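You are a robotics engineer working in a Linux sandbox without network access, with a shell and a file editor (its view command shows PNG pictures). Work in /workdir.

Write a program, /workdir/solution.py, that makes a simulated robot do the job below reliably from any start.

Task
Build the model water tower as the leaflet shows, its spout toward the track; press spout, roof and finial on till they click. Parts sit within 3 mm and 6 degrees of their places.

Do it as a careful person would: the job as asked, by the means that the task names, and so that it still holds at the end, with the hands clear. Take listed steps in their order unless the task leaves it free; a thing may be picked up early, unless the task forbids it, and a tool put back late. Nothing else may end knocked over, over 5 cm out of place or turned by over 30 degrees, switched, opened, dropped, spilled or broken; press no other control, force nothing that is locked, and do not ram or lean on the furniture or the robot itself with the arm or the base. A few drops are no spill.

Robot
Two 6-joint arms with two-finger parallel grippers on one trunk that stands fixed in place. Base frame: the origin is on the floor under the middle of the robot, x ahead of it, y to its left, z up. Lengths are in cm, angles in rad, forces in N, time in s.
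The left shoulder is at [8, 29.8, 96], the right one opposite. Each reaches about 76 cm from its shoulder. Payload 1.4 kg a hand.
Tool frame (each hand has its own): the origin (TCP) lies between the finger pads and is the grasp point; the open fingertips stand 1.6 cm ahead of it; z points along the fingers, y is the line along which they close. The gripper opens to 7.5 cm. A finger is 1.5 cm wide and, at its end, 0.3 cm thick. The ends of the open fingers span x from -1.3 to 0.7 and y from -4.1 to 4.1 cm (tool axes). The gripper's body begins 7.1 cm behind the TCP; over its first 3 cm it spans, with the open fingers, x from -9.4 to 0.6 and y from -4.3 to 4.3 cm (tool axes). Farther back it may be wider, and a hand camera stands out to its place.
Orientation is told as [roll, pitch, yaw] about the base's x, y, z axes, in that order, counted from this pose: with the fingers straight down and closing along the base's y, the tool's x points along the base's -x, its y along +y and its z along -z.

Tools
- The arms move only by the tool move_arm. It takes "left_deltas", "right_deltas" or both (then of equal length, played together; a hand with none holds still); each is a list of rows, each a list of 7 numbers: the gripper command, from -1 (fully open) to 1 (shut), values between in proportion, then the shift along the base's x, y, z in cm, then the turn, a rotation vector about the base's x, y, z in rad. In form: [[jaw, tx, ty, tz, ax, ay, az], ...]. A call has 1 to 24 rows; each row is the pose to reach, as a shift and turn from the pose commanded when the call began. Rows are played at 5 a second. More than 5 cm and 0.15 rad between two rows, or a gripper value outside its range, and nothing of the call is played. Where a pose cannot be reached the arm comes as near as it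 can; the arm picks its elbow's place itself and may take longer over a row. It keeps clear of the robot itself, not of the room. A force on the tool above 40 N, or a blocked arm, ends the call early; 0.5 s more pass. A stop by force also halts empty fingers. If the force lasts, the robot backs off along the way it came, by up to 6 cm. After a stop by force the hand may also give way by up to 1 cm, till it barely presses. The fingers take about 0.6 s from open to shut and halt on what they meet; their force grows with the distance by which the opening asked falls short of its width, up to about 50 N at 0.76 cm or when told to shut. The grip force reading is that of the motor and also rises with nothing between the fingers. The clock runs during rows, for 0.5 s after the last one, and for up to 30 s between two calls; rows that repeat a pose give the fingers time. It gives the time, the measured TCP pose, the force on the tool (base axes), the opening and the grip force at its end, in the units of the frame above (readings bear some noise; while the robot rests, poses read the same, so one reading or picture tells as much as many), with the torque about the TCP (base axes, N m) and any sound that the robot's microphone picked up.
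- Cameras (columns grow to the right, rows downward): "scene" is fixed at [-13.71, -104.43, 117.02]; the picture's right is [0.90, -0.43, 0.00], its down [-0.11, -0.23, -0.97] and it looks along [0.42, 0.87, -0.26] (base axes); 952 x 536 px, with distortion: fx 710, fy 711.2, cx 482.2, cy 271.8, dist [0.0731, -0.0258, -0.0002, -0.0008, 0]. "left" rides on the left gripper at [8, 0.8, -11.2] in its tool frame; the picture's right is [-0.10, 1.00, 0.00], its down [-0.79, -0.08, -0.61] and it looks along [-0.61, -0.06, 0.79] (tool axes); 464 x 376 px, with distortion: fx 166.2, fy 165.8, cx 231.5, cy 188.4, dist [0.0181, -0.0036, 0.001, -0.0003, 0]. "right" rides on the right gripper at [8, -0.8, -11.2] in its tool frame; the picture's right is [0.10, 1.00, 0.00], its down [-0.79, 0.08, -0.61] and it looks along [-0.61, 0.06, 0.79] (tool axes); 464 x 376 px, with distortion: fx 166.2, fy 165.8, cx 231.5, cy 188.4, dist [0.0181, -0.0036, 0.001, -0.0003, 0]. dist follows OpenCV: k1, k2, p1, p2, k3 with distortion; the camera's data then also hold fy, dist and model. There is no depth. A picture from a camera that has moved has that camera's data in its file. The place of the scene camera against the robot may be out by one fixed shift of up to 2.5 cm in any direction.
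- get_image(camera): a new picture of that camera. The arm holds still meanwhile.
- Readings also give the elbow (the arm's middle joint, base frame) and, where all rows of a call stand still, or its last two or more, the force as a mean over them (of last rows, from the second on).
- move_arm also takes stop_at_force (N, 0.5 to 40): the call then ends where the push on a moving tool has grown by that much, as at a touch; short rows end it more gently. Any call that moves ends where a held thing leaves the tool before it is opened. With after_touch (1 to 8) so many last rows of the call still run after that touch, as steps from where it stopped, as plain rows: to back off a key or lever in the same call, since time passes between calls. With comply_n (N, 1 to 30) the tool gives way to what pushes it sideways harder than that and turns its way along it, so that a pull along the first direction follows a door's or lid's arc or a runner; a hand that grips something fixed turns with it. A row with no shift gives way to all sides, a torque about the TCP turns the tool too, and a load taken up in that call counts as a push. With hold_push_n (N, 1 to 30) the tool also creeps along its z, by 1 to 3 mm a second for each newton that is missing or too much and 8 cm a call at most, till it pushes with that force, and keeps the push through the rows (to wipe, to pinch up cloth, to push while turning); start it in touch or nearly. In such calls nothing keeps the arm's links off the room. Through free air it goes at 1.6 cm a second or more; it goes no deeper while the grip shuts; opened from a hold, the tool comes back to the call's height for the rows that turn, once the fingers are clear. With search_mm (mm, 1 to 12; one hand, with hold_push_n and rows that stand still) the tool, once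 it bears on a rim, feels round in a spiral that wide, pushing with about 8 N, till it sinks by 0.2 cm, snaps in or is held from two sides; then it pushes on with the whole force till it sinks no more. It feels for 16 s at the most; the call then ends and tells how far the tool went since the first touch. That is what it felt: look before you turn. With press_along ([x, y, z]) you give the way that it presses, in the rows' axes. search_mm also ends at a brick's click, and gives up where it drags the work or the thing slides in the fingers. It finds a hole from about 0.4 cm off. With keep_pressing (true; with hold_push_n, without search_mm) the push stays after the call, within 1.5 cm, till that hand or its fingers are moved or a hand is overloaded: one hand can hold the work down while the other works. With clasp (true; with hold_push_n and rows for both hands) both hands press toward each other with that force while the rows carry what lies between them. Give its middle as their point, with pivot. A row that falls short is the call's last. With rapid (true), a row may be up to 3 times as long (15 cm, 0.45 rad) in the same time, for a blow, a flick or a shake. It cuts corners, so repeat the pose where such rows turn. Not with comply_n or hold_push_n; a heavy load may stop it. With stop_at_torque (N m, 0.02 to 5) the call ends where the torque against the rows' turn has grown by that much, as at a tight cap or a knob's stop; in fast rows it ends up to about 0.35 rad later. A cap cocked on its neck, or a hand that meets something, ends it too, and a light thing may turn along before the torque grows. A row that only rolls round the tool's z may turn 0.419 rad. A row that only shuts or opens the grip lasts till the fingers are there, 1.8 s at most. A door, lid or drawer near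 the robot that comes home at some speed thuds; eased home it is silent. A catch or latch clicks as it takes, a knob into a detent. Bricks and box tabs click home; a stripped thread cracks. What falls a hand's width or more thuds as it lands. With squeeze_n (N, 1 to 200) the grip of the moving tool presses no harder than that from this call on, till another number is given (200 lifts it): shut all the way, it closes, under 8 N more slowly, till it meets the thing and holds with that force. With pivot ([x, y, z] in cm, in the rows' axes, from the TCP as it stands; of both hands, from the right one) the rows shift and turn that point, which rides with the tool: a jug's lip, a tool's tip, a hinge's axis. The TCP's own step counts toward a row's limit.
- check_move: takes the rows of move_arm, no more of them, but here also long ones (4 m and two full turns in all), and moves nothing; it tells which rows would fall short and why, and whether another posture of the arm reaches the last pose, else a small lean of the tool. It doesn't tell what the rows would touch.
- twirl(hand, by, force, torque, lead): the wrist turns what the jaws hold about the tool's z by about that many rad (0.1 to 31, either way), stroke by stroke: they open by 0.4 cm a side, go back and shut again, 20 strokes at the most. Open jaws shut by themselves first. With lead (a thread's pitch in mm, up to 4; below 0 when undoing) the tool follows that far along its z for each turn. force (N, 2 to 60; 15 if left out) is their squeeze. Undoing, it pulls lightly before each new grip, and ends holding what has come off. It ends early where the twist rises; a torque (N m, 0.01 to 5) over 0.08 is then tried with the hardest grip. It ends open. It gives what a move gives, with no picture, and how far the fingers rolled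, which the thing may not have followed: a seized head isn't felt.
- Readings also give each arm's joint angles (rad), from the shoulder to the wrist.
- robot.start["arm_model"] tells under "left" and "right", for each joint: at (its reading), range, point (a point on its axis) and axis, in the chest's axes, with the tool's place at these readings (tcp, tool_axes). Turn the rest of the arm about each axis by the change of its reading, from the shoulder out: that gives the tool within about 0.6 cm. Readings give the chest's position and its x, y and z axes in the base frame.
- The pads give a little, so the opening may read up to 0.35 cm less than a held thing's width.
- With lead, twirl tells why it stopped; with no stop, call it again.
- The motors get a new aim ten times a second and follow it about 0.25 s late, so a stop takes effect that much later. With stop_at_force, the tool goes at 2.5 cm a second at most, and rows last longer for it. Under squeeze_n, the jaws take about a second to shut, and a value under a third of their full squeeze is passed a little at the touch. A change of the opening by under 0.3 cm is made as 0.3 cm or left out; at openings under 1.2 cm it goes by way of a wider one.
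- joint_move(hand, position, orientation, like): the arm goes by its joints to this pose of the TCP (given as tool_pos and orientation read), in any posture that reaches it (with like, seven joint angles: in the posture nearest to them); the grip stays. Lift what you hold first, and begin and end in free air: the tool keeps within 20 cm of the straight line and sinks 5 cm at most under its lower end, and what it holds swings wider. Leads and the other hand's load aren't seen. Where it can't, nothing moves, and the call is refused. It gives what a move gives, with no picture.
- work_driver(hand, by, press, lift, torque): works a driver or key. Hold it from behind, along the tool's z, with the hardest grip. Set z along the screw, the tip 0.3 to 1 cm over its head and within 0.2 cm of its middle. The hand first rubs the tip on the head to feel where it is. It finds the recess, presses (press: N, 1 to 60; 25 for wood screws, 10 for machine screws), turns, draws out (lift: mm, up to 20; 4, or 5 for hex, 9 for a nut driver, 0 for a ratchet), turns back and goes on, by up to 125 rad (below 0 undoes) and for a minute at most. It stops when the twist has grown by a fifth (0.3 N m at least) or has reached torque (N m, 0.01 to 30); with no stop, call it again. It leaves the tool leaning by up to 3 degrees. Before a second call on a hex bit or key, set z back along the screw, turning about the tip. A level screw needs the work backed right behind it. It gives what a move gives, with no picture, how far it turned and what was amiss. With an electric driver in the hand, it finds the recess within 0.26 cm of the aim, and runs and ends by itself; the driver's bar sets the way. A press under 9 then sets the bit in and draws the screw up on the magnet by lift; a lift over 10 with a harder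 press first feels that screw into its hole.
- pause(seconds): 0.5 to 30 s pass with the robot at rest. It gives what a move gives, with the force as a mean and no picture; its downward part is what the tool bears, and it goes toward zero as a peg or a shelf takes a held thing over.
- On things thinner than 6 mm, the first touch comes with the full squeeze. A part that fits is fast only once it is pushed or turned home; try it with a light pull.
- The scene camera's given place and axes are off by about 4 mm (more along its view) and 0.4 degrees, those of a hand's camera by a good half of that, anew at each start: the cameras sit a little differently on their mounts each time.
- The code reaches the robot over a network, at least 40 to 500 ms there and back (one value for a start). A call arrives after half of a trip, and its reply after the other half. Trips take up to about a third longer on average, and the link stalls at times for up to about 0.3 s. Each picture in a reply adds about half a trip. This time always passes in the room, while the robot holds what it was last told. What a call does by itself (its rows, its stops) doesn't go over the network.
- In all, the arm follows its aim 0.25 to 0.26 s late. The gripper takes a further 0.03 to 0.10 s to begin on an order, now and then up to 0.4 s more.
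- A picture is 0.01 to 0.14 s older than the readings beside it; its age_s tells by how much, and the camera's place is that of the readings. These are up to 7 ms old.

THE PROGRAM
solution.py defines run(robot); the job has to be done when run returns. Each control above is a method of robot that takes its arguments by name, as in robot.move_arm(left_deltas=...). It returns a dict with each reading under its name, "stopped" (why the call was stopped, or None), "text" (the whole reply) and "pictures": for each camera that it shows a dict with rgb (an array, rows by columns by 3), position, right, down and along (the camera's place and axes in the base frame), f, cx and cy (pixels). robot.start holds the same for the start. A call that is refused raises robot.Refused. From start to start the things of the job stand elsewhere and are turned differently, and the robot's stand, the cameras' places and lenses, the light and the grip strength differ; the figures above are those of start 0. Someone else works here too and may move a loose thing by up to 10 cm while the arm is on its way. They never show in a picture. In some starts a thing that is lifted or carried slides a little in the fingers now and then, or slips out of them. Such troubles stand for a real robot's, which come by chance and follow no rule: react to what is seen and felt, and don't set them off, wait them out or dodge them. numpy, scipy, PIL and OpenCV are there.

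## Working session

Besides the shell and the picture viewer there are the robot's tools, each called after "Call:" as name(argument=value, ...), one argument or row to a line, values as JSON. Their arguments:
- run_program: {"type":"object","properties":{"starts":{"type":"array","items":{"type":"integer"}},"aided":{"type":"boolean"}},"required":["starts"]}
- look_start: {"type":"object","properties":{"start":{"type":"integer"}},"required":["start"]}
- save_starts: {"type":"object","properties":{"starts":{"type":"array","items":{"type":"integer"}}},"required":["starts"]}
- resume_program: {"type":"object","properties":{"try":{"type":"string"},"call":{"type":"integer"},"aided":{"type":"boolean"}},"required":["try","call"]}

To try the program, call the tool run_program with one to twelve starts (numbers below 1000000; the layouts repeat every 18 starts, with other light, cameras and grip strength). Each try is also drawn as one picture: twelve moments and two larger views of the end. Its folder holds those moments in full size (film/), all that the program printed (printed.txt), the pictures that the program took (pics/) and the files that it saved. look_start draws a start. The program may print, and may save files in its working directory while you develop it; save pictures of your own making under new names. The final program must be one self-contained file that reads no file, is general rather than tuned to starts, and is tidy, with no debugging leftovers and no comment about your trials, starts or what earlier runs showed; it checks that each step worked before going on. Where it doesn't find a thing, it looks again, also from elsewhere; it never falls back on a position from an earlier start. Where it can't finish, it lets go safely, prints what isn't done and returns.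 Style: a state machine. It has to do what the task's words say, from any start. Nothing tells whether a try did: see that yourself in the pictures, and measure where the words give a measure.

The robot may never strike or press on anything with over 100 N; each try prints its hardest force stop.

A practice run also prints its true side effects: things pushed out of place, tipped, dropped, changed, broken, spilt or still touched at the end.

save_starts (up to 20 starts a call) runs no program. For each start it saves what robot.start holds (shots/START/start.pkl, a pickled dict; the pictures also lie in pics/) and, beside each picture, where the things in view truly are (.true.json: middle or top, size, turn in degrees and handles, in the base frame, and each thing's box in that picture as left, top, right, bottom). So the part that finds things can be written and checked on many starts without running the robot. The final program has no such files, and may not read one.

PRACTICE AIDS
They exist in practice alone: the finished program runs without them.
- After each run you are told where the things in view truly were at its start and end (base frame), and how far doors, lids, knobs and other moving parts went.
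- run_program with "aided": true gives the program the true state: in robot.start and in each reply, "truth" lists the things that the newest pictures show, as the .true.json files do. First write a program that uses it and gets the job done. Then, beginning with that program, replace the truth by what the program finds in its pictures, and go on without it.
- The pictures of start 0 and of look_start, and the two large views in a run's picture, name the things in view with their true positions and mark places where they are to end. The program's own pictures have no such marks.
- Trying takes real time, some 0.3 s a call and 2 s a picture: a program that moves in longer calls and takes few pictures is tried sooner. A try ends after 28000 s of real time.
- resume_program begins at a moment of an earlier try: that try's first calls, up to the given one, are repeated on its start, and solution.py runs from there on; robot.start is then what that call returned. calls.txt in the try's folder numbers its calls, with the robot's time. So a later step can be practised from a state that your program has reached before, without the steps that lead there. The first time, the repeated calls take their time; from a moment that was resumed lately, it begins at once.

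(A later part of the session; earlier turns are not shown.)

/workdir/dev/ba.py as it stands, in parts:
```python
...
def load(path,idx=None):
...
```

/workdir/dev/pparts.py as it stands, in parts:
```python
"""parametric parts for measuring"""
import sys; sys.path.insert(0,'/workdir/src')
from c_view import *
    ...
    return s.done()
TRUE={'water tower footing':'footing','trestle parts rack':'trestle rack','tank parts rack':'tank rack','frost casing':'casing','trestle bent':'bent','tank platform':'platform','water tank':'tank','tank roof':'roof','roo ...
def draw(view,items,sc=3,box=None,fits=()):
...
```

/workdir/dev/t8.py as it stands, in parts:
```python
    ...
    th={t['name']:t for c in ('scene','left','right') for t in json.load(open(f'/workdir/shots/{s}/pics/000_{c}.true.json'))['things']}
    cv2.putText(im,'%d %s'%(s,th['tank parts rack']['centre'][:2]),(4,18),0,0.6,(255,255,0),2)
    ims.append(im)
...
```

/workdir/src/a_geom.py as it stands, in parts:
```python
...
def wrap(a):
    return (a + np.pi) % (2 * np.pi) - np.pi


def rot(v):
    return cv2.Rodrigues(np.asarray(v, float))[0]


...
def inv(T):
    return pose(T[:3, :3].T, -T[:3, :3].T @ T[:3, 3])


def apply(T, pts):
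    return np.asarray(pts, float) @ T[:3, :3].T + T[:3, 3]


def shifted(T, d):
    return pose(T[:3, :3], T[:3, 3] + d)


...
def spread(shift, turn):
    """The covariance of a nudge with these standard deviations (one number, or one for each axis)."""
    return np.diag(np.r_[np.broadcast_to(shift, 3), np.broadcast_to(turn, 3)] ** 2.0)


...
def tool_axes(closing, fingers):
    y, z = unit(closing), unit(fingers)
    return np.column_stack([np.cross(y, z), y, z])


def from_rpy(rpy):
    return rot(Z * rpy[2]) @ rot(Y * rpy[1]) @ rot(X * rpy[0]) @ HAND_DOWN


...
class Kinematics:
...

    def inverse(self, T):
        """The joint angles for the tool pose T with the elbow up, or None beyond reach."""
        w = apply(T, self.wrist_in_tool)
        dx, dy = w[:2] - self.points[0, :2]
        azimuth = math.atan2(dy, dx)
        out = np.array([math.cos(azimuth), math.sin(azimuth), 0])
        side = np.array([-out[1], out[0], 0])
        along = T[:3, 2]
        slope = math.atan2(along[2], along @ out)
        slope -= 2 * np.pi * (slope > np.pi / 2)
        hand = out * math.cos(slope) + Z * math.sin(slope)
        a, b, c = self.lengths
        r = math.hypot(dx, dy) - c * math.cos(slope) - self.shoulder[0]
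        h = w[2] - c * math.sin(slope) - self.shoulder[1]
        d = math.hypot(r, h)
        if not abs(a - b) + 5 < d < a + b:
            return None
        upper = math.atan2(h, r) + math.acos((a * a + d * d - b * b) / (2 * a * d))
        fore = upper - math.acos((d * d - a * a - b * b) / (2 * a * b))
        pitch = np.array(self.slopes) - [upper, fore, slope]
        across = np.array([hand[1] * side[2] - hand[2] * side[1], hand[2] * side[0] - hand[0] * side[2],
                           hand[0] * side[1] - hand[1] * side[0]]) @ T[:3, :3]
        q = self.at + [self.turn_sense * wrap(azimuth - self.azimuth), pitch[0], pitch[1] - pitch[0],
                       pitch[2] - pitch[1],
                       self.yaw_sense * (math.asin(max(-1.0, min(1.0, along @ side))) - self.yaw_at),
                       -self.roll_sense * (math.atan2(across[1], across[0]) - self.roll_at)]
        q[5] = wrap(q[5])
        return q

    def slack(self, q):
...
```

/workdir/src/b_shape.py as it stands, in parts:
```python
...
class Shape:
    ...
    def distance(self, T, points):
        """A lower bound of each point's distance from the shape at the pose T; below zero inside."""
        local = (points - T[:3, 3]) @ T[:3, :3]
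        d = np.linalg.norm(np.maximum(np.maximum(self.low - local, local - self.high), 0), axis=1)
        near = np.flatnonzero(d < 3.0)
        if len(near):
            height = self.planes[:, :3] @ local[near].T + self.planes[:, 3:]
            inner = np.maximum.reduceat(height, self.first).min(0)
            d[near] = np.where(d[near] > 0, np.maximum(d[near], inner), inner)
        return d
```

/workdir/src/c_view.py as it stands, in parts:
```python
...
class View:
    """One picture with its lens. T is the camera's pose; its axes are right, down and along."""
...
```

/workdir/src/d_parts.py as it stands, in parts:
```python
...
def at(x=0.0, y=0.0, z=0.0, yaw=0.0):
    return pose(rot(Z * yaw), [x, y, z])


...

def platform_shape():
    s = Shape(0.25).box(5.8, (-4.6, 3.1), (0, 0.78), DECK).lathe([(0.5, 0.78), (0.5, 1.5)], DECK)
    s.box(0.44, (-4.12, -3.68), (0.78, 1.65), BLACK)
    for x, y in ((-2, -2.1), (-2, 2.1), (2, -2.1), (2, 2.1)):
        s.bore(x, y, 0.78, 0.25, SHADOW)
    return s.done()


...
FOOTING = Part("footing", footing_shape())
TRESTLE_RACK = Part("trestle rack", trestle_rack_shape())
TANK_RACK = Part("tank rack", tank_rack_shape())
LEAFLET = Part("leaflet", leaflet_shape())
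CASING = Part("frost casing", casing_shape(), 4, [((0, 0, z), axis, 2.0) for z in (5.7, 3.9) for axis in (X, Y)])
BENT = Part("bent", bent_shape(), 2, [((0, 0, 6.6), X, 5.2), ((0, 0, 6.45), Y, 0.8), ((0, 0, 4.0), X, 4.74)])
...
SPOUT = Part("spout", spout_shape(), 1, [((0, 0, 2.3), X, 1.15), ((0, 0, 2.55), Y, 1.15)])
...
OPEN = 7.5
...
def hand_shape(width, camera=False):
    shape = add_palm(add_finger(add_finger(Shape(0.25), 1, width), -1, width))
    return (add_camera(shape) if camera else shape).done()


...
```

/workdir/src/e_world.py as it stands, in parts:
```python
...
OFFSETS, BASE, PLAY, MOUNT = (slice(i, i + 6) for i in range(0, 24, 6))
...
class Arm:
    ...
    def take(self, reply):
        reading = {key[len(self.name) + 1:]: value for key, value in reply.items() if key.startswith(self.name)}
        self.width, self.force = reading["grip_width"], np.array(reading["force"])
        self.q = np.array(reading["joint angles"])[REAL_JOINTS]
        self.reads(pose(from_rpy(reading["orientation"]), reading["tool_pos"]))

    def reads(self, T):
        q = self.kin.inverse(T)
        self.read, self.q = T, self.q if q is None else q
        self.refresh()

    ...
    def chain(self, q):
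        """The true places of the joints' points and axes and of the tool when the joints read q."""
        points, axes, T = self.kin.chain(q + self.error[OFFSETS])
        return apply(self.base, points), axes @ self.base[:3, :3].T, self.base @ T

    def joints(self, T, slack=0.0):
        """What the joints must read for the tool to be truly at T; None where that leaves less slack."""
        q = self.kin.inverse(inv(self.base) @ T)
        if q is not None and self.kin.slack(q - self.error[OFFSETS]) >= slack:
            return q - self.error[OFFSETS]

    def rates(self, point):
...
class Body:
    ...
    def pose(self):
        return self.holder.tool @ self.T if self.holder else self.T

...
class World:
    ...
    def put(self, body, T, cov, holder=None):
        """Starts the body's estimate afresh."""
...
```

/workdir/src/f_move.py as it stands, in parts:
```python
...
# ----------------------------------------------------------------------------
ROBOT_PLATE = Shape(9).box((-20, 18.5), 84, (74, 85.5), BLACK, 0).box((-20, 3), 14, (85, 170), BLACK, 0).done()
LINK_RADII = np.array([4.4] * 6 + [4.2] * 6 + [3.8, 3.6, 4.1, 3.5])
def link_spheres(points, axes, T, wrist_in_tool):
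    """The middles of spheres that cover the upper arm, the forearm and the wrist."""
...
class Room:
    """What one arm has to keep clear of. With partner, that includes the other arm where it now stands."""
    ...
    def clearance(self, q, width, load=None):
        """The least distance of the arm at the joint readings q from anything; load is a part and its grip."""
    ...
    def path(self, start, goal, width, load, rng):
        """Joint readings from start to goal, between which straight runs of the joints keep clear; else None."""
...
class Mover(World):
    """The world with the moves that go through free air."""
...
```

```bash
cd /workdir/src; python - <<'E'
s=open('a_geom.py').read()
s=s[:s.index("    def inverse(self, T):")]+'''    def inverse(self, T):
        """The joint angles for the tool pose (or poses) T with the elbow up; NaN beyond reach."""
        R = T[..., :3, :3]
        w, along = R @ self.wrist_in_tool + T[..., :3, 3], R[..., 2]
        dx, dy = w[..., 0] - self.points[0, 0], w[..., 1] - self.points[0, 1]
        azimuth = np.arctan2(dy, dx)
        ca, sa = np.cos(azimuth), np.sin(azimuth)
        slope = np.arctan2(along[..., 2], along[..., 0] * ca + along[..., 1] * sa)
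        slope = slope - 2 * np.pi * (slope > np.pi / 2)
        cs, ss = np.cos(slope), np.sin(slope)
        a, b, c = self.lengths
        r, h = np.hypot(dx, dy) - c * cs - self.shoulder[0], w[..., 2] - c * ss - self.shoulder[1]
        d = np.hypot(r, h)
        d = np.where((abs(a - b) + 5 < d) & (d < a + b), d, np.nan)
        upper = np.arctan2(h, r) + np.arccos((a * a + d * d - b * b) / (2 * a * d))
        fore = upper - np.arccos((d * d - a * a - b * b) / (2 * a * b))
        pitch = [self.slopes[0] - upper, self.slopes[1] - fore, self.slopes[2] - slope]
        across = np.einsum("...i,...ij->...j", np.stack([-ss * ca, -ss * sa, cs], -1), R)
        yaw = np.arcsin(np.clip(along[..., 1] * ca - along[..., 0] * sa, -1, 1))
        roll = np.arctan2(across[..., 1], across[..., 0])
        return wrap(self.at + np.stack([self.turn_sense * (azimuth - self.azimuth), pitch[0], pitch[1] - pitch[0],
                                        pitch[2] - pitch[1], self.yaw_sense * (yaw - self.yaw_at),
                                        -self.roll_sense * (roll - self.roll_at)], -1))

    def slack(self, q):
        """How far (rad) the joints keep from their limits and from a stretched elbow or a folded wrist."""
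        room = np.minimum(q - self.limits[:, 0], self.limits[:, 1] - q)
        return np.nan_to_num((room - [0, 0, 0.25, 0, 0.2, 0]).min(-1), nan=-1.0)
'''
open('a_geom.py','w').write(s)
s=open('e_world.py').read()
s=s.replace('''        q = self.kin.inverse(T)
        self.read, self.q = T, self.q if q is None else q
''','''        q = self.kin.inverse(T)
        self.read, self.q = T, self.q if np.isnan(q).any() else q
''')
s=s.replace('''        q = self.kin.inverse(inv(self.base) @ T)
        if q is not None and self.kin.slack(q - self.error[OFFSETS]) >= slack:
            return q - self.error[OFFSETS]
''','''        q = self.kin.inverse(inv(self.base) @ T) - self.error[OFFSETS]
        return q if self.kin.slack(q) >= slack else None

    def slack(self, T):
        return self.kin.slack(self.kin.inverse(inv(self.base) @ T) - self.error[OFFSETS])
''')
open('e_world.py','w').write(s)
E
cat > g_grasp.py <<'E'
from f_move import *

# ----------------------------------------------------------------------------
# Which hand takes a part how, and where it must be set down on the way to change the grip
# ----------------------------------------------------------------------------
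STAND_OFF = 3.5


class Grips:
    """All ways to hold a part: the tool's poses in the part's frame, with their widths and their costs."""

    def __init__(self, part):
        found = []
        for rank, (point, axis, width) in enumerate(part.pinches):
            for closing in [X if axis is None else axis] + ([-axis] if len(part.twins) == 1 else []):
                for lean in np.radians(np.arange(-120, 121, 6)):
                    fingers = rot(closing * lean) @ -Z
                    for depth, extra in ((0.6, 0.0), (1.2, 0.6)):
                        T = pose(tool_axes(closing, fingers), point - depth * fingers)
                        if hand_shape(width + 0.3).distance(T, part.skin).min() > 0.04:
                            found.append((T, width, extra + 0.3 * rank))
        self.T, self.width, self.cost = (np.array(column) for column in zip(*found))


grips_of = lru_cache(maxsize=None)(Grips)
HAND_CORNERS = hand_shape(3.0, True).vertices


class Spot:
    """A pose T at which a part is taken or left; entry is the shift by which it comes and goes.

    cost[arm, grip, twin] starts as a hopeful guess and is made exact, where needed, by verify.
    """

    def __init__(self, world, body, T, entry, rooms, toll=0.0):
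        self.world, self.T, self.entry, self.rooms, self.toll = world, T, np.array(entry, float), rooms, toll
        self.grips, self.twins = grips_of(body.part), np.array(body.part.twins)
        self.tools = tools = T @ self.twins[None] @ self.grips.T[:, None]
        backed, raised = tools.copy(), tools.copy()
        backed[..., :3, 3] -= STAND_OFF * tools[..., :3, 2]
        raised[..., :3, 3] += self.entry
        lowest = (tools[..., 2, :3] @ HAND_CORNERS.T).min(-1) + tools[..., 2, 3]
        lean = np.arccos(np.clip(-tools[..., 2, 2], -1, 1))
        self.cost = np.full((2,) + lean.shape, np.inf)
        above = lowest > TABLE_Z + 0.1
        for cost, arm in zip(self.cost, world.arms):
            slack = arm.slack(np.stack([tools[above], backed[above], raised[above]])).min(0)
            cost[above] = np.where(slack > 0.05, 0.6 * lean[above] ** 2 + 5 * np.maximum(0.28 - slack, 0), np.inf)
        self.openings = {}

    def verify(self, index):
        """Checks the hand against what stands around, and picks how far it opens there."""
        arm, room, T = self.world.arms[index[0]], self.rooms[index[0]], self.tools[index[1:]]
        width, best = self.grips.width[index[1]], (np.inf, None)
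        for margin, extra in ((0.85, 0.0), (0.5, 0.5), (0.3, 1.5)):
            opening = min(width + 2 * margin, OPEN)
            clear = room.clearance(arm.joints(T), opening)
            if clear > 0.08 and extra < best[0]:
                further = [(shifted(T, -s * STAND_OFF * T[:3, 2]), opening) for s in (0.5, 1)]
                clear = min([clear] + [room.clearance(arm.joints(P), w) for P, w in further + [(shifted(T, self.entry), width)]])
                if clear > 0.08:
                    best = min(best, (extra + 2.5 * max(0.7 - clear, 0), opening))
            if clear < -1 or best[0] <= extra:
                break
        self.cost[index] += best[0]
        self.openings[index] = best[1]


class Hold:
    """One hand's grip on a part at a spot."""

    def __init__(self, spot, index):
        self.spot, self.index = spot, index
        self.arm, self.twin = spot.world.arms[index[0]], spot.twins[index[2]]
        self.grip, self.width = spot.grips.T[index[1]], spot.grips.width[index[1]]
        self.tool, self.opening = spot.tools[index[1:]], spot.openings.get(index)


def cheapest_route(source, stations, target, legs):
    """Holds (take, leave, take, leave, ...) that bring a part from source to target in so many carries; else None."""
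    spots = [source] + stations + [target]
    best = np.array([spot.cost.min(-1).ravel() for spot in spots])
    tolls, grip_cost = np.array([spot.toll for spot in stations]), np.tile(source.grips.cost, 2)
    for _ in range(2500):
        held, trail = best[0] + grip_cost, []
        for _ in range(legs - 1):
            arriving = held + best[1:-1]
            leaving = (arriving.min(1) + tolls)[:, None] + best[1:-1] + grip_cost
            held = leaving.min(0)
            trail.append((arriving.argmin(1), leaving.argmin(0)))
        node = int((held + best[-1]).argmin())
        total = held[node] + best[-1, node]
        if total == np.inf:
            return None, total
        steps = [(len(spots) - 1, node)]
        for came_by, came_from in trail[::-1]:
            station = came_from[node]
            steps += [(station + 1, node), (station + 1, came_by[station])]
            node = came_by[station]
        holds, settled = [], True
        for i, node in [(0, node)] + steps[::-1]:
            index = divmod(int(node), len(source.grips.T))
            index += (int(spots[i].cost[index].argmin()),)
            if settled and index not in spots[i].openings:
                spots[i].verify(index)
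                best[i, node], settled = spots[i].cost[index[:2]].min(), False
            holds.append((spots[i], index))
        if settled:
            return [Hold(*hold) for hold in holds], total
    return None, np.inf
E
cd ../dev; cat > mock.py <<'E'
"""kinematic stand-in for planning tests"""
import sys,pickle,json,time; sys.path.insert(0,'/workdir/src')
from g_grasp import *
np.set_printoptions(precision=2,suppress=True,linewidth=200)
TRUE={'water tower footing':'footing','trestle parts rack':'trestle rack','tank parts rack':'tank rack','frost casing':'frost casing','trestle bent':'bent','tank platform':'platform','water tank':'tank','tank roof':'roof','roof finial':'finial','water spout':'spout','tower ladder':'ladder','water tower leaflet':'leaflet'}
class Mock:
    def __init__(s,n): s.start=pickle.load(open(f'/workdir/shots/{n}/start.pkl','rb'))
def truths(n):
    th={}
    for c in ['scene','left','right']:
        for t in json.load(open(f'/workdir/shots/{n}/pics/000_{c}.true.json'))['things']: th[(t['name'],tuple(t['centre']))]=t
    return list(th.values())
def fill(w,things,rng):
    for t in things:
        b=next(b for b in w.bodies if b.name==TRUE[t['name']] and b.T is None)
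        R=rot(Z*np.radians(t['yaw']))
        if t['tilt']>45:
            if b.part is SPOUT: R=rot(Z*rng.uniform(0,7))@rot(Y*np.pi/2*rng.choice([-1,1]))
            else: R=rot(Z*rng.uniform(0,7))@rot(X*np.pi/2)
        c=np.array(t['centre'])
        if b.part is LEAFLET: c=c+R@[0,-1,0]
        if 0<t['tilt']<45:
            best=None
            for a in np.arange(0,6.28,.3):
                T=pose(rot(np.radians(t['tilt'])*np.array([np.cos(a),np.sin(a),0]))@R); T[:3,3]=c-T[:3,:3]@b.shape.centre
                rack=[x for x in things if x['name']=='tank parts rack'][0]; TR=at(*rack['centre'][:2],72,np.radians(rack['yaw']))
                p=apply(T,b.part.skin); d=np.minimum(TANK_RACK.shape.distance(TR,p),p[:,2]-72).min()
                if best is None or d>best[0]: best=(d,T)
            R=best[1][:3,:3]
        w.put(b,pose(R,c-R@b.shape.centre),spread(.1,.01))
    if w.bodies[3].T is None:
        f=w.bodies[0].centre; w.put(w.bodies[3],at(max(f[0]+12,62),f[1],72,-np.pi/2),spread(.1,.01))
    w.wall=w.bodies[2].T[1,3]+31
E
cat > t14.py <<'E'
from mock import *
D=0.8
SE=[at(z=-D),at(y=-2.1,z=-D),at(y=2.1,z=-D),at(z=6.1),at(y=-3.9,z=6.9),at(z=6.9),at(z=11.15),at(z=14.1),at(y=3.7,z=-D)]
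EN=[(0,0,2.5),(0,-1.2,2.5),(0,1.2,2.5),(0,0,2.5),(0,0,2.5),(0,0,2.5),(0,0,2.5),(0,0,2.5),(0,2,2.5)]
for n in range(18):
    w=Mover(Mock(n)); fill(w,truths(n),np.random.default_rng(n+int(sys.argv[1])))
    F=w.bodies[0].T; out=[]; t0=time.time()
    for b,S,e in zip(w.bodies[4:],SE,EN):
        if b.T is None: continue
        rooms=[Room(w,a,[b],False) for a in w.arms]
        src=Spot(w,b,b.T,(0,0,2.5),rooms); dst=Spot(w,b,F@S,F[:3,:3]@e,rooms)
        r,c=cheapest_route(src,[],dst,1)
        tl=lambda h: np.degrees(np.arccos(-h.tool[2,2]))
        out.append('%s %s'%(b.name[-6:],'--------' if r is None else '%s%.0f/%.0f c%.1f'%(r[0].arm.name[0],tl(r[0]),tl(r[1]),c)))
        b.T=F@S
    print(n,'%.0fs'%(time.time()-t0),' | '.join(out))
E
python t14.py 0
```

```text
Traceback (most recent call last):
  File "/workdir/dev/t14.py", line 6, in <module>
    w=Mover(Mock(n)); fill(w,truths(n),np.random.default_rng(n+int(sys.argv[1])))
  File "/workdir/src/f_move.py", line 121, in __init__
    super().__init__(robot)
    ~~~~~~~~~~~~~~~~^^^^^^^
  File "/workdir/src/e_world.py", line 111, in __init__
    self.arms = [Arm(robot, "left", 0), Arm(robot, "right", 24)]
                 ~~~^^^^^^^^^^^^^^^^^^
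  File "/workdir/src/e_world.py", line 28, in __init__
    self.take(start)
    ~~~~~~~~~^^^^^^^
  File "/workdir/src/e_world.py", line 36, in take
    self.reads(pose(from_rpy(reading["orientation"]), reading["tool_pos"]))
    ~~~~~~~~~~^^^^^^^^^^^^^^^^^^^^^^^^^^^^^^^^^^^^^^^^^^^^^^^^^^^^^^^^^^^^^
  File "/workdir/src/e_world.py", line 41, in reads
    self.refresh()
    ~~~~~~~~~~~~^^
  File "/workdir/src/e_world.py", line 46, in refresh
    self.camera = self.tool @ nudged(self.mount, self.error[MOUNT])
                                     ^^^^^^^^^^
AttributeError: 'Arm' object has no attribute 'mount'
```

```bash
cd /workdir/src; python - <<'E'
s=open('e_world.py').read()
s=s.replace('''        self.take(start)
        self.sent = self.read
        self.mount = inv(self.read) @ View(start["pictures"][name]).T
''','''        self.sent = pose(from_rpy(start[name + "_orientation"]), start[name + "_tool_pos"])
        self.mount = inv(self.sent) @ View(start["pictures"][name]).T
        self.take(start)
''')
open('e_world.py','w').write(s)
E
cd ../dev; export OMP_NUM_THREADS=1; python t14.py 0
```

```text
0 1s casing -------- | bent -------- | bent -------- | atform -------- | spout -------- | tank l24/24 c0.2 | roof l24/24 c2.2 | finial l0/90 c5.3 | ladder --------
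1 2s casing r24/24 c3.3 | bent -------- | bent -------- | atform -------- | spout -------- | tank l30/30 c0.9 | roof l6/6 c0.8 | finial -------- | ladder --------
2 2s casing l60/60 c2.8 | bent -------- | bent r6/6 c0.7 | atform -------- | spout -------- | tank l24/24 c0.3 | roof r5/6 c0.6 | ladder r0/0 c2.0
3 2s casing r36/36 c2.0 | bent -------- | bent -------- | atform -------- | spout -------- | tank l24/24 c0.7 | roof l17/24 c1.4 | finial -------- | ladder --------
4 3s casing r18/18 c2.0 | bent -------- | bent r0/0 c2.5 | atform -------- | spout -------- | tank l16/18 c0.4 | roof r2/12 c0.5 | finial -------- | ladder r12/12 c1.7
5 2s casing -------- | bent l12/12 c3.6 | bent -------- | atform l18/18 c2.3 | spout -------- | tank l30/30 c0.3 | roof l30/18 c2.2 | finial -------- | ladder r54/54 c3.8
6 2s casing l54/54 c2.9 | bent -------- | bent -------- | atform -------- | spout -------- | tank l2/12 c0.0 | roof l20/30 c0.8 | finial -------- | ladder --------
7 2s casing r6/6 c2.9 | bent -------- | bent r18/18 c4.3 | atform -------- | spout -------- | tank l9/0 c0.0 | roof l6/18 c0.6 | finial -------- | ladder --------
8 2s casing -------- | bent -------- | bent -------- | atform -------- | spout -------- | tank l16/24 c0.2 | roof l20/30 c2.0 | finial -------- | ladder --------
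9 2s casing -------- | bent -------- | bent -------- | atform -------- | spout -------- | tank l28/36 c0.4 | roof l18/18 c1.6 | finial -------- | ladder --------
10 2s casing r18/18 c3.0 | bent -------- | bent -------- | atform -------- | spout -------- | tank l30/30 c0.3 | roof l13/24 c1.3 | finial -------- | ladder --------
11 2s casing -------- | bent r6/6 c4.0 | bent -------- | atform -------- | spout -------- | tank l0/0 c0.0 | roof l6/6 c0.7 | finial -------- | ladder --------
12 2s casing r48/48 c5.4 | bent -------- | bent -------- | atform -------- | spout -------- | tank r60/60 c2.3 | roof r48/48 c2.2 | finial l6/84 c4.5 | ladder --------
13 2s casing -------- | bent -------- | bent -------- | atform -------- | spout -------- | tank l7/0 c0.0 | roof l19/30 c1.1 | finial l24/24 c2.4 | ladder --------
14 1s casing -------- | bent -------- | bent -------- | atform -------- | spout -------- | tank l21/30 c0.2 | roof l18/18 c1.4 | finial -------- | ladder --------
15 1s casing -------- | bent -------- | bent -------- | atform -------- | spout l6/84 c4.9 | tank l48/48 c0.8 | roof r53/42 c2.9 | finial l0/90 c3.4 | ladder --------
16 2s casing -------- | bent r0/0 c4.7 | bent -------- | atform -------- | spout -------- | tank l6/6 c0.0 | roof l6/6 c0.7 | finial -------- | ladder --------
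17 3s casing -------- | bent -------- | bent r6/6 c1.6 | atform -------- | spout -------- | tank l4/6 c0.0 | roof l18/18 c1.0 | finial -------- | ladder --------
```

```bash
cd /workdir/dev; export OMP_NUM_THREADS=1; cat > t15.py <<'E'
from mock import *
n=int(sys.argv[1]); k=int(sys.argv[2])
exec(open('t14.py').read().split('for n in')[0])
w=Mover(Mock(n)); fill(w,truths(n),np.random.default_rng(n)); F=w.bodies[0].T
for b,S,e in list(zip(w.bodies[4:],SE,EN))[:k]: b.T=F@S
b,S,e=w.bodies[4+k],SE[k],EN[k]
rooms=[Room(w,a,[b],False) for a in w.arms]
G=grips_of(b.part); print(len(G.T))
for sp in (Spot(w,b,b.T,(0,0,2.5),rooms),Spot(w,b,F@S,F[:3,:3]@e,rooms)):
    print('cheap',np.isfinite(sp.cost).sum((1,2)))
    for i in map(tuple,np.argwhere(np.isfinite(sp.cost))): sp.verify(i)
    print('exact',np.isfinite(sp.cost).sum((1,2)))
    for a in (0,1):
        ok=np.isfinite(sp.cost[a]).any(1)
        print(a,[(round(G.width[i],1),int(np.degrees(np.arctan2(G.T[i][2,0],-G.T[i][2,2])))) for i in np.flatnonzero(ok)][:60].__repr__().replace('np.float64',''))
E
python t15.py 13 1;python t15.py 13 0; python t15.py 13 3
```

```text
209
cheap [41 91]
exact [ 5 11]
0 [((5.2), -18), ((5.2), -18), ((0.8), -66), ((0.8), -36), ((0.8), -29)]
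1 [((5.2), 6), ((5.2), 6), ((5.2), 18), ((5.2), 18), ((0.8), -72), ((0.8), -72), ((0.8), -6), ((0.8), 0), ((0.8), 36), ((0.8), 36)]
cheap [90 52]
exact [0 0]
0 []
1 []
328
cheap [ 66 352]
exact [ 0 20]
0 []
1 [((2.0), 24), ((2.0), 24), ((2.0), 42), ((2.0), 42), ((2.0), 48), ((2.0), 48), ((2.0), 24), ((2.0), 24), ((2.0), 42), ((2.0), 42), ((2.0), 48), ((2.0), 48), ((2.0), 36), ((2.0), 36), ((2.0), 42), ((2.0), 42), ((2.0), 36), ((2.0), 36), ((2.0), 42), ((2.0), 42)]
cheap [334 184]
exact [44 16]
0 [((2.0), 12), ((2.0), 12), ((2.0), 18), ((2.0), 18), ((2.0), 24), ((2.0), 36), ((2.0), 36), ((2.0), 59), ((2.0), 59), ((2.0), 12), ((2.0), 12), ((2.0), 18), ((2.0), 18), ((2.0), 24), ((2.0), 36), ((2.0), 36), ((2.0), 59), ((2.0), 59), ((2.0), -59), ((2.0), 12), ((2.0), 12), ((2.0), 18), ((2.0), 18), ((2.0), 24), ((2.0), 24), ((2.0), 29), ((2.0), 29), ((2.0), 54), ((2.0), -59), ((2.0), 12), ((2.0), 12), ((2.0), 18), ((2.0), 18), ((2.0), 24), ((2.0), 24), ((2.0), 29), ((2.0), 29), ((2.0), 54)]
1 [((2.0), -12), ((2.0), -6), ((2.0), -6), ((2.0), -12), ((2.0), -6), ((2.0), -6), ((2.0), -12), ((2.0), -12), ((2.0), -6), ((2.0), -6), ((2.0), -12), ((2.0), -12), ((2.0), -6), ((2.0), -6)]
481
cheap [94 10]
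exact [0 0]
0 []
1 []
cheap [93 76]
exact [5 8]
0 [((5.8), 0), ((5.8), 0), ((5.8), 12), ((5.8), 6), ((5.8), 6)]
1 [((5.8), -24), ((5.8), -24), ((5.8), -6), ((5.8), -6), ((5.8), -12), ((5.8), -12), ((5.8), -6), ((5.8), -6)]
```

```bash
cd /workdir/dev; export OMP_NUM_THREADS=1; cat >> mock.py <<'E'
def why(room,q,width,load=None):
    arm=room.arm; joints,axes,T=arm.chain(q); links=link_spheres(joints,axes,T,arm.kin.wrist_in_tool)
    hand=apply(T,HAND_POINTS+np.outer(HAND_SIDES*width/2,Y)); pts=np.vstack([hand,links[3:]]); rad=np.r_[HAND_RADII,LINK_RADII[3:]]
    r=[('table',(pts[:,2]-rad).min()-72),('wall',room.wall-(pts[:,1]+rad).max()),('self',(cdist(hand[::3],links[:10])-LINK_RADII[:10]).min()+1)]
    for i,(s,P) in enumerate(room.things):
        d=s.distance(P,pts)-rad; r.append(('%d%s@%s'%(i,np.round(s.high-s.low,1),np.round(apply(inv(T),pts[d.argmin()]),1)),d.min()))
    return [(n,round(float(d),2)) for n,d in sorted(r,key=lambda x:x[1])[:2]]
E
cat >> t15.py <<'E'
    sp=Spot(w,b,sp.T,sp.entry,rooms)
    for i in list(map(tuple,np.argwhere(np.isfinite(sp.cost))))[::9]:
        print(i,G.width[i[1]],int(np.degrees(np.arctan2(G.T[i[1]][2,0],-G.T[i[1]][2,2]))),why(rooms[i[0]],w.arms[i[0]].joints(sp.tools[i[1:]]),G.width[i[1]]+1))
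E
python t15.py 13 1
```

```text
209
cheap [41 91]
exact [ 5 11]
0 [((5.2), -18), ((5.2), -18), ((0.8), -66), ((0.8), -36), ((0.8), -29)]
1 [((5.2), 6), ((5.2), 6), ((5.2), 18), ((5.2), 18), ((0.8), -72), ((0.8), -72), ((0.8), -6), ((0.8), 0), ((0.8), 36), ((0.8), 36)]
(np.int64(0), np.int64(15), np.int64(1)) 5.2 -78 [('0[38.5 84.  96. ]@[ -2.7   5.  -18. ]', -2.75), ('table', -0.41)]
(np.int64(0), np.int64(24), np.int64(1)) 5.2 -48 [('0[38.5 84.  96. ]@[-10.5  10.3 -29. ]', -0.17), ('2[19.  22.   1.6]@[0.6 3.1 1.5]', 4.71)]
(np.int64(0), np.int64(33), np.int64(1)) 5.2 -24 [('0[38.5 84.  96. ]@[  0.5  17.7 -34. ]', 0.05), ('12[ 2.   0.8 12.8]@[-9.3 -6.3 -4.6]', 4.9)]
(np.int64(0), np.int64(104), np.int64(0)) 0.8 -54 [('0[38.5 84.  96. ]@[-15.7 -15.  -43.8]', -0.18), ('5[2.  2.  6.9]@[  9.9   1.6 -12.9]', 2.4)]
(np.int64(0), np.int64(113), np.int64(0)) 0.8 -29 [('0[38.5 84.  96. ]@[  1.1 -13.2 -39.3]', 1.6), ('2[19.  22.   1.6]@[ 0.6 -0.9  1.5]', 5.05)]
(np.int64(1), np.int64(26), np.int64(1)) 5.2 -42 [('0[38.5 84.  96. ]@[ -9.1  -5.2 -32.8]', -0.75), ('2[19.  22.   1.6]@[ 0.6 -3.1  1.5]', 4.68)]
(np.int64(1), np.int64(35), np.int64(1)) 5.2 -18 [('0[38.5 84.  96. ]@[  1.9  -7.6 -42.1]', -0.4), ('12[ 2.   0.8 12.8]@[-9.3 -6.3 -4.6]', 3.96)]
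(np.int64(1), np.int64(44), np.int64(1)) 5.2 12 [('0[38.5 84.  96. ]@[ 21.3  -9.7 -26.3]', -0.67), ('6[5.2 0.8 7.6]@[-9.3 -3.4 -4.6]', 1.98)]
(np.int64(1), np.int64(103), np.int64(1)) 0.8 -59 [('0[38.5 84.  96. ]@[-29.6  13.3 -32.8]', 1.49), ('2[19.  22.   1.6]@[  9.9   1.6 -10.6]', 2.62)]
(np.int64(1), np.int64(112), np.int64(1)) 0.8 -29 [('0[38.5 84.  96. ]@[-11.6  13.6 -39.1]', 1.22), ('2[19.  22.   1.6]@[0.6 0.9 1.5]', 4.53)]
(np.int64(1), np.int64(120), np.int64(1)) 0.8 -6 [('0[38.5 84.  96. ]@[  2.5  15.9 -42.9]', -1.13), ('2[19.  22.   1.6]@[0.6 0.9 1.5]', 4.65)]
(np.int64(1), np.int64(125), np.int64(0)) 0.8 6 [('0[38.5 84.  96. ]@[ -6.2 -13.  -39.9]', 1.83), ('12[ 2.   0.8 12.8]@[-8.4  4.4 -5.1]', 4.8)]
(np.int64(1), np.int64(129), np.int64(1)) 0.8 18 [('0[38.5 84.  96. ]@[ 14.1  15.7 -31.5]', -1.06), ('2[19.  22.   1.6]@[-0.6  0.9  1.5]', 5.16)]
(np.int64(1), np.int64(134), np.int64(0)) 0.8 36 [('0[38.5 84.  96. ]@[ 10.7 -15.4 -39.8]', -0.83), ('12[ 2.   0.8 12.8]@[ -3.8   5.6 -16.6]', 2.98)]
(np.int64(1), np.int64(141), np.int64(0)) 0.8 54 [('0[38.5 84.  96. ]@[ 16.4 -15.5 -31.5]', -0.88), ('2[19.  22.   1.6]@[-9.4 -4.4 -4.7]', 2.16)]
cheap [90 52]
exact [0 0]
0 []
1 []
(np.int64(0), np.int64(16), np.int64(1)) 5.2 -72 [('0[38.5 84.  96. ]@[ -1.3   3.6 -19.4]', -1.3), ('table', 1.23)]
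(np.int64(0), np.int64(25), np.int64(1)) 5.2 -48 [('0[38.5 84.  96. ]@[-10.4   6.  -32. ]', -0.91), ('5[2.  2.  6.9]@[-0.6 -3.1  1.5]', 2.1)]
(np.int64(0), np.int64(34), np.int64(1)) 5.2 -18 [('0[38.5 84.  96. ]@[  2.9   8.6 -41.3]', 1.28), ('5[2.  2.  6.9]@[-1.1 -3.1  0.8]', 2.05)]
(np.int64(0), np.int64(43), np.int64(1)) 5.2 6 [('0[38.5 84.  96. ]@[ 21.3  11.8 -26.3]', -1.15), ('5[2.  2.  6.9]@[-1.1 -3.1  0.8]', 2.05)]
(np.int64(0), np.int64(104), np.int64(0)) 0.8 -54 [('5[2.  2.  6.9]@[-0.   1.4  0.4]', -0.34), ('0[38.5 84.  96. ]@[-24.9 -16.2 -36.4]', 1.42)]
(np.int64(0), np.int64(113), np.int64(0)) 0.8 -29 [('0[38.5 84.  96. ]@[-10.3 -18.3 -42.3]', -0.9), ('5[2.  2.  6.9]@[0.6 1.4 0.4]', -0.13)]
(np.int64(0), np.int64(122), np.int64(0)) 0.8 0 [('5[2.  2.  6.9]@[0.6 1.4 0.4]', -0.32), ('0[38.5 84.  96. ]@[  7.4 -16.9 -39.3]', 0.03)]
(np.int64(0), np.int64(126), np.int64(1)) 0.8 12 [('5[2.  2.  6.9]@[-0.5 -1.4  0.4]', -0.34), ('0[38.5 84.  96. ]@[ -4.6  16.9 -43.5]', 0.59)]
(np.int64(0), np.int64(131), np.int64(0)) 0.8 24 [('5[2.  2.  6.9]@[-0.5  1.4  0.4]', 0.07), ('0[38.5 84.  96. ]@[ 15.  -16.3 -24.5]', 0.1)]
(np.int64(0), np.int64(139), np.int64(1)) 0.8 48 [('5[2.  2.  6.9]@[-0.5 -1.4  0.4]', -0.12), ('0[38.5 84.  96. ]@[ 15.1  15.7 -36.4]', 1.96)]
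(np.int64(1), np.int64(14), np.int64(1)) 5.2 -78 [('0[38.5 84.  96. ]@[ -6.2  -2.9 -18. ]', -0.33), ('table', -0.17)]
(np.int64(1), np.int64(23), np.int64(1)) 5.2 -54 [('0[38.5 84.  96. ]@[-13.2  -9.7 -28.3]', -0.72), ('5[2.  2.  6.9]@[-0.6 -3.1  1.5]', 2.11)]
(np.int64(1), np.int64(32), np.int64(1)) 5.2 -24 [('0[38.5 84.  96. ]@[ -1.5 -16.4 -36.8]', 0.96), ('5[2.  2.  6.9]@[-1.1 -3.1  0.8]', 2.05)]
(np.int64(1), np.int64(97), np.int64(1)) 0.8 -78 [('2[19.  22.   1.6]@[  9.9   1.6 -12.9]', -0.32), ('5[2.  2.  6.9]@[-0.  -1.4  0.4]', -0.25)]
(np.int64(1), np.int64(106), np.int64(1)) 0.8 -48 [('0[38.5 84.  96. ]@[-13.5  14.6 -44.8]', -0.48), ('5[2.  2.  6.9]@[ 0.6 -1.4  0.4]', -0.33)]
(np.int64(1), np.int64(115), np.int64(1)) 0.8 -24 [('0[38.5 84.  96. ]@[  4.5  15.2 -43. ]', -0.83), ('5[2.  2.  6.9]@[ 0.6 -1.4  0.4]', -0.04)]
```

```bash
cd /workdir/src; sed -i 's/near = np.flatnonzero(d < 3.0)/near = np.flatnonzero(d < 2 + 0.3 * self.radius)/' b_shape.py; sed -i 's/.box((-20, 3), 14, (85, 170), BLACK, 0).done()/.done()/' f_move.py; cd ../dev; export OMP_NUM_THREADS=1; python t14.py 0
```

```text
0 1s casing -------- | bent l18/18 c0.1 | bent l36/36 c0.5 | atform l20/18 c3.3 | spout -------- | tank l24/24 c0.2 | roof l24/24 c0.5 | finial l6/84 c3.4 | ladder --------
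1 1s casing r18/18 c0.1 | bent l30/30 c0.3 | bent r18/18 c0.1 | atform -------- | spout -------- | tank l24/24 c0.2 | roof l6/6 c0.8 | finial l6/84 c3.4 | ladder r42/42 c1.6
2 1s casing r0/0 c0.0 | bent r0/0 c0.0 | bent r0/0 c0.0 | atform -------- | spout -------- | tank l18/18 c0.1 | roof r5/6 c0.6 | ladder r6/6 c0.8
3 0s casing r0/0 c0.0 | bent r0/0 c0.0 | bent r0/0 c0.0 | atform -------- | spout -------- | tank l18/18 c0.1 | roof l3/18 c0.1 | finial l18/72 c4.1 | ladder r42/42 c1.6
4 1s casing r6/6 c0.0 | bent r0/0 c0.0 | bent r0/0 c0.0 | atform l23/36 c1.6 | spout -------- | tank l12/12 c0.1 | roof r2/12 c0.5 | finial r48/42 c2.4 | ladder r0/0 c0.4
5 0s casing r48/42 c3.4 | bent l18/18 c0.1 | bent l36/36 c0.5 | atform l12/12 c1.7 | spout -------- | tank l18/18 c0.1 | roof l5/18 c0.5 | finial -------- | ladder r48/48 c1.7
6 1s casing r30/30 c0.3 | bent r24/24 c0.2 | bent r36/36 c0.5 | atform l7/0 c2.6 | spout -------- | tank l4/6 c0.0 | roof l7/18 c0.7 | finial l12/78 c3.4 | ladder --------
7 1s casing r0/0 c0.0 | bent r0/0 c0.0 | bent r6/6 c0.0 | atform l7/24 c2.0 | spout -------- | tank l4/6 c0.0 | roof l6/18 c0.6 | finial -------- | ladder r12/12 c1.1
8 1s casing -------- | bent r12/12 c0.1 | bent r24/24 c0.2 | atform -------- | spout -------- | tank l4/12 c0.0 | roof l1/12 c0.6 | finial l18/72 c3.7 | ladder --------
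9 1s casing r36/36 c1.1 | bent r30/30 c0.3 | bent r18/18 c0.1 | atform l27/18 c3.1 | spout -------- | tank l12/24 c0.1 | roof l24/24 c1.3 | finial -------- | ladder r42/42 c1.6
10 1s casing r18/18 c0.2 | bent r18/18 c0.1 | bent r30/30 c0.3 | atform -------- | spout -------- | tank l24/24 c0.2 | roof l13/24 c0.7 | finial l6/84 c3.4 | ladder --------
11 1s casing r12/12 c0.1 | bent r12/12 c0.1 | bent r18/18 c0.1 | atform l11/6 c3.7 | spout l24/66 c3.2 | tank l0/0 c0.0 | roof l0/0 c0.6 | finial -------- | ladder --------
12 0s casing r30/30 c0.4 | bent r18/18 c0.1 | bent r30/30 c0.3 | atform -------- | spout l18/72 c3.5 | tank l36/36 c0.5 | roof l36/36 c0.8 | finial l0/90 c3.4 | ladder --------
13 1s casing r12/12 c0.1 | bent r6/6 c0.0 | bent r18/18 c0.1 | atform l0/0 c2.1 | spout -------- | tank l7/0 c0.0 | roof l7/18 c0.7 | finial l6/6 c1.6 | ladder --------
14 1s casing -------- | bent r24/24 c0.2 | bent r36/36 c0.5 | atform r33/30 c4.3 | spout -------- | tank l9/18 c0.1 | roof l18/18 c1.1 | finial l6/84 c3.4 | ladder --------
15 1s casing -------- | bent r42/42 c1.0 | bent r54/54 c1.1 | atform -------- | spout l12/78 c3.5 | tank l42/42 c0.6 | roof l31/42 c1.1 | finial l0/90 c3.4 | ladder --------
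16 1s casing l30/60 c2.2 | bent r6/6 c0.0 | bent r12/12 c0.1 | atform l15/24 c1.7 | spout -------- | tank l0/0 c0.0 | roof l0/0 c0.6 | finial l18/72 c4.5 | ladder --------
17 1s casing r0/0 c0.0 | bent l6/6 c0.0 | bent r0/0 c0.0 | atform l10/0 c0.9 | spout -------- | tank l4/6 c0.0 | roof l0/0 c0.6 | finial -------- | ladder r36/36 c1.7
```

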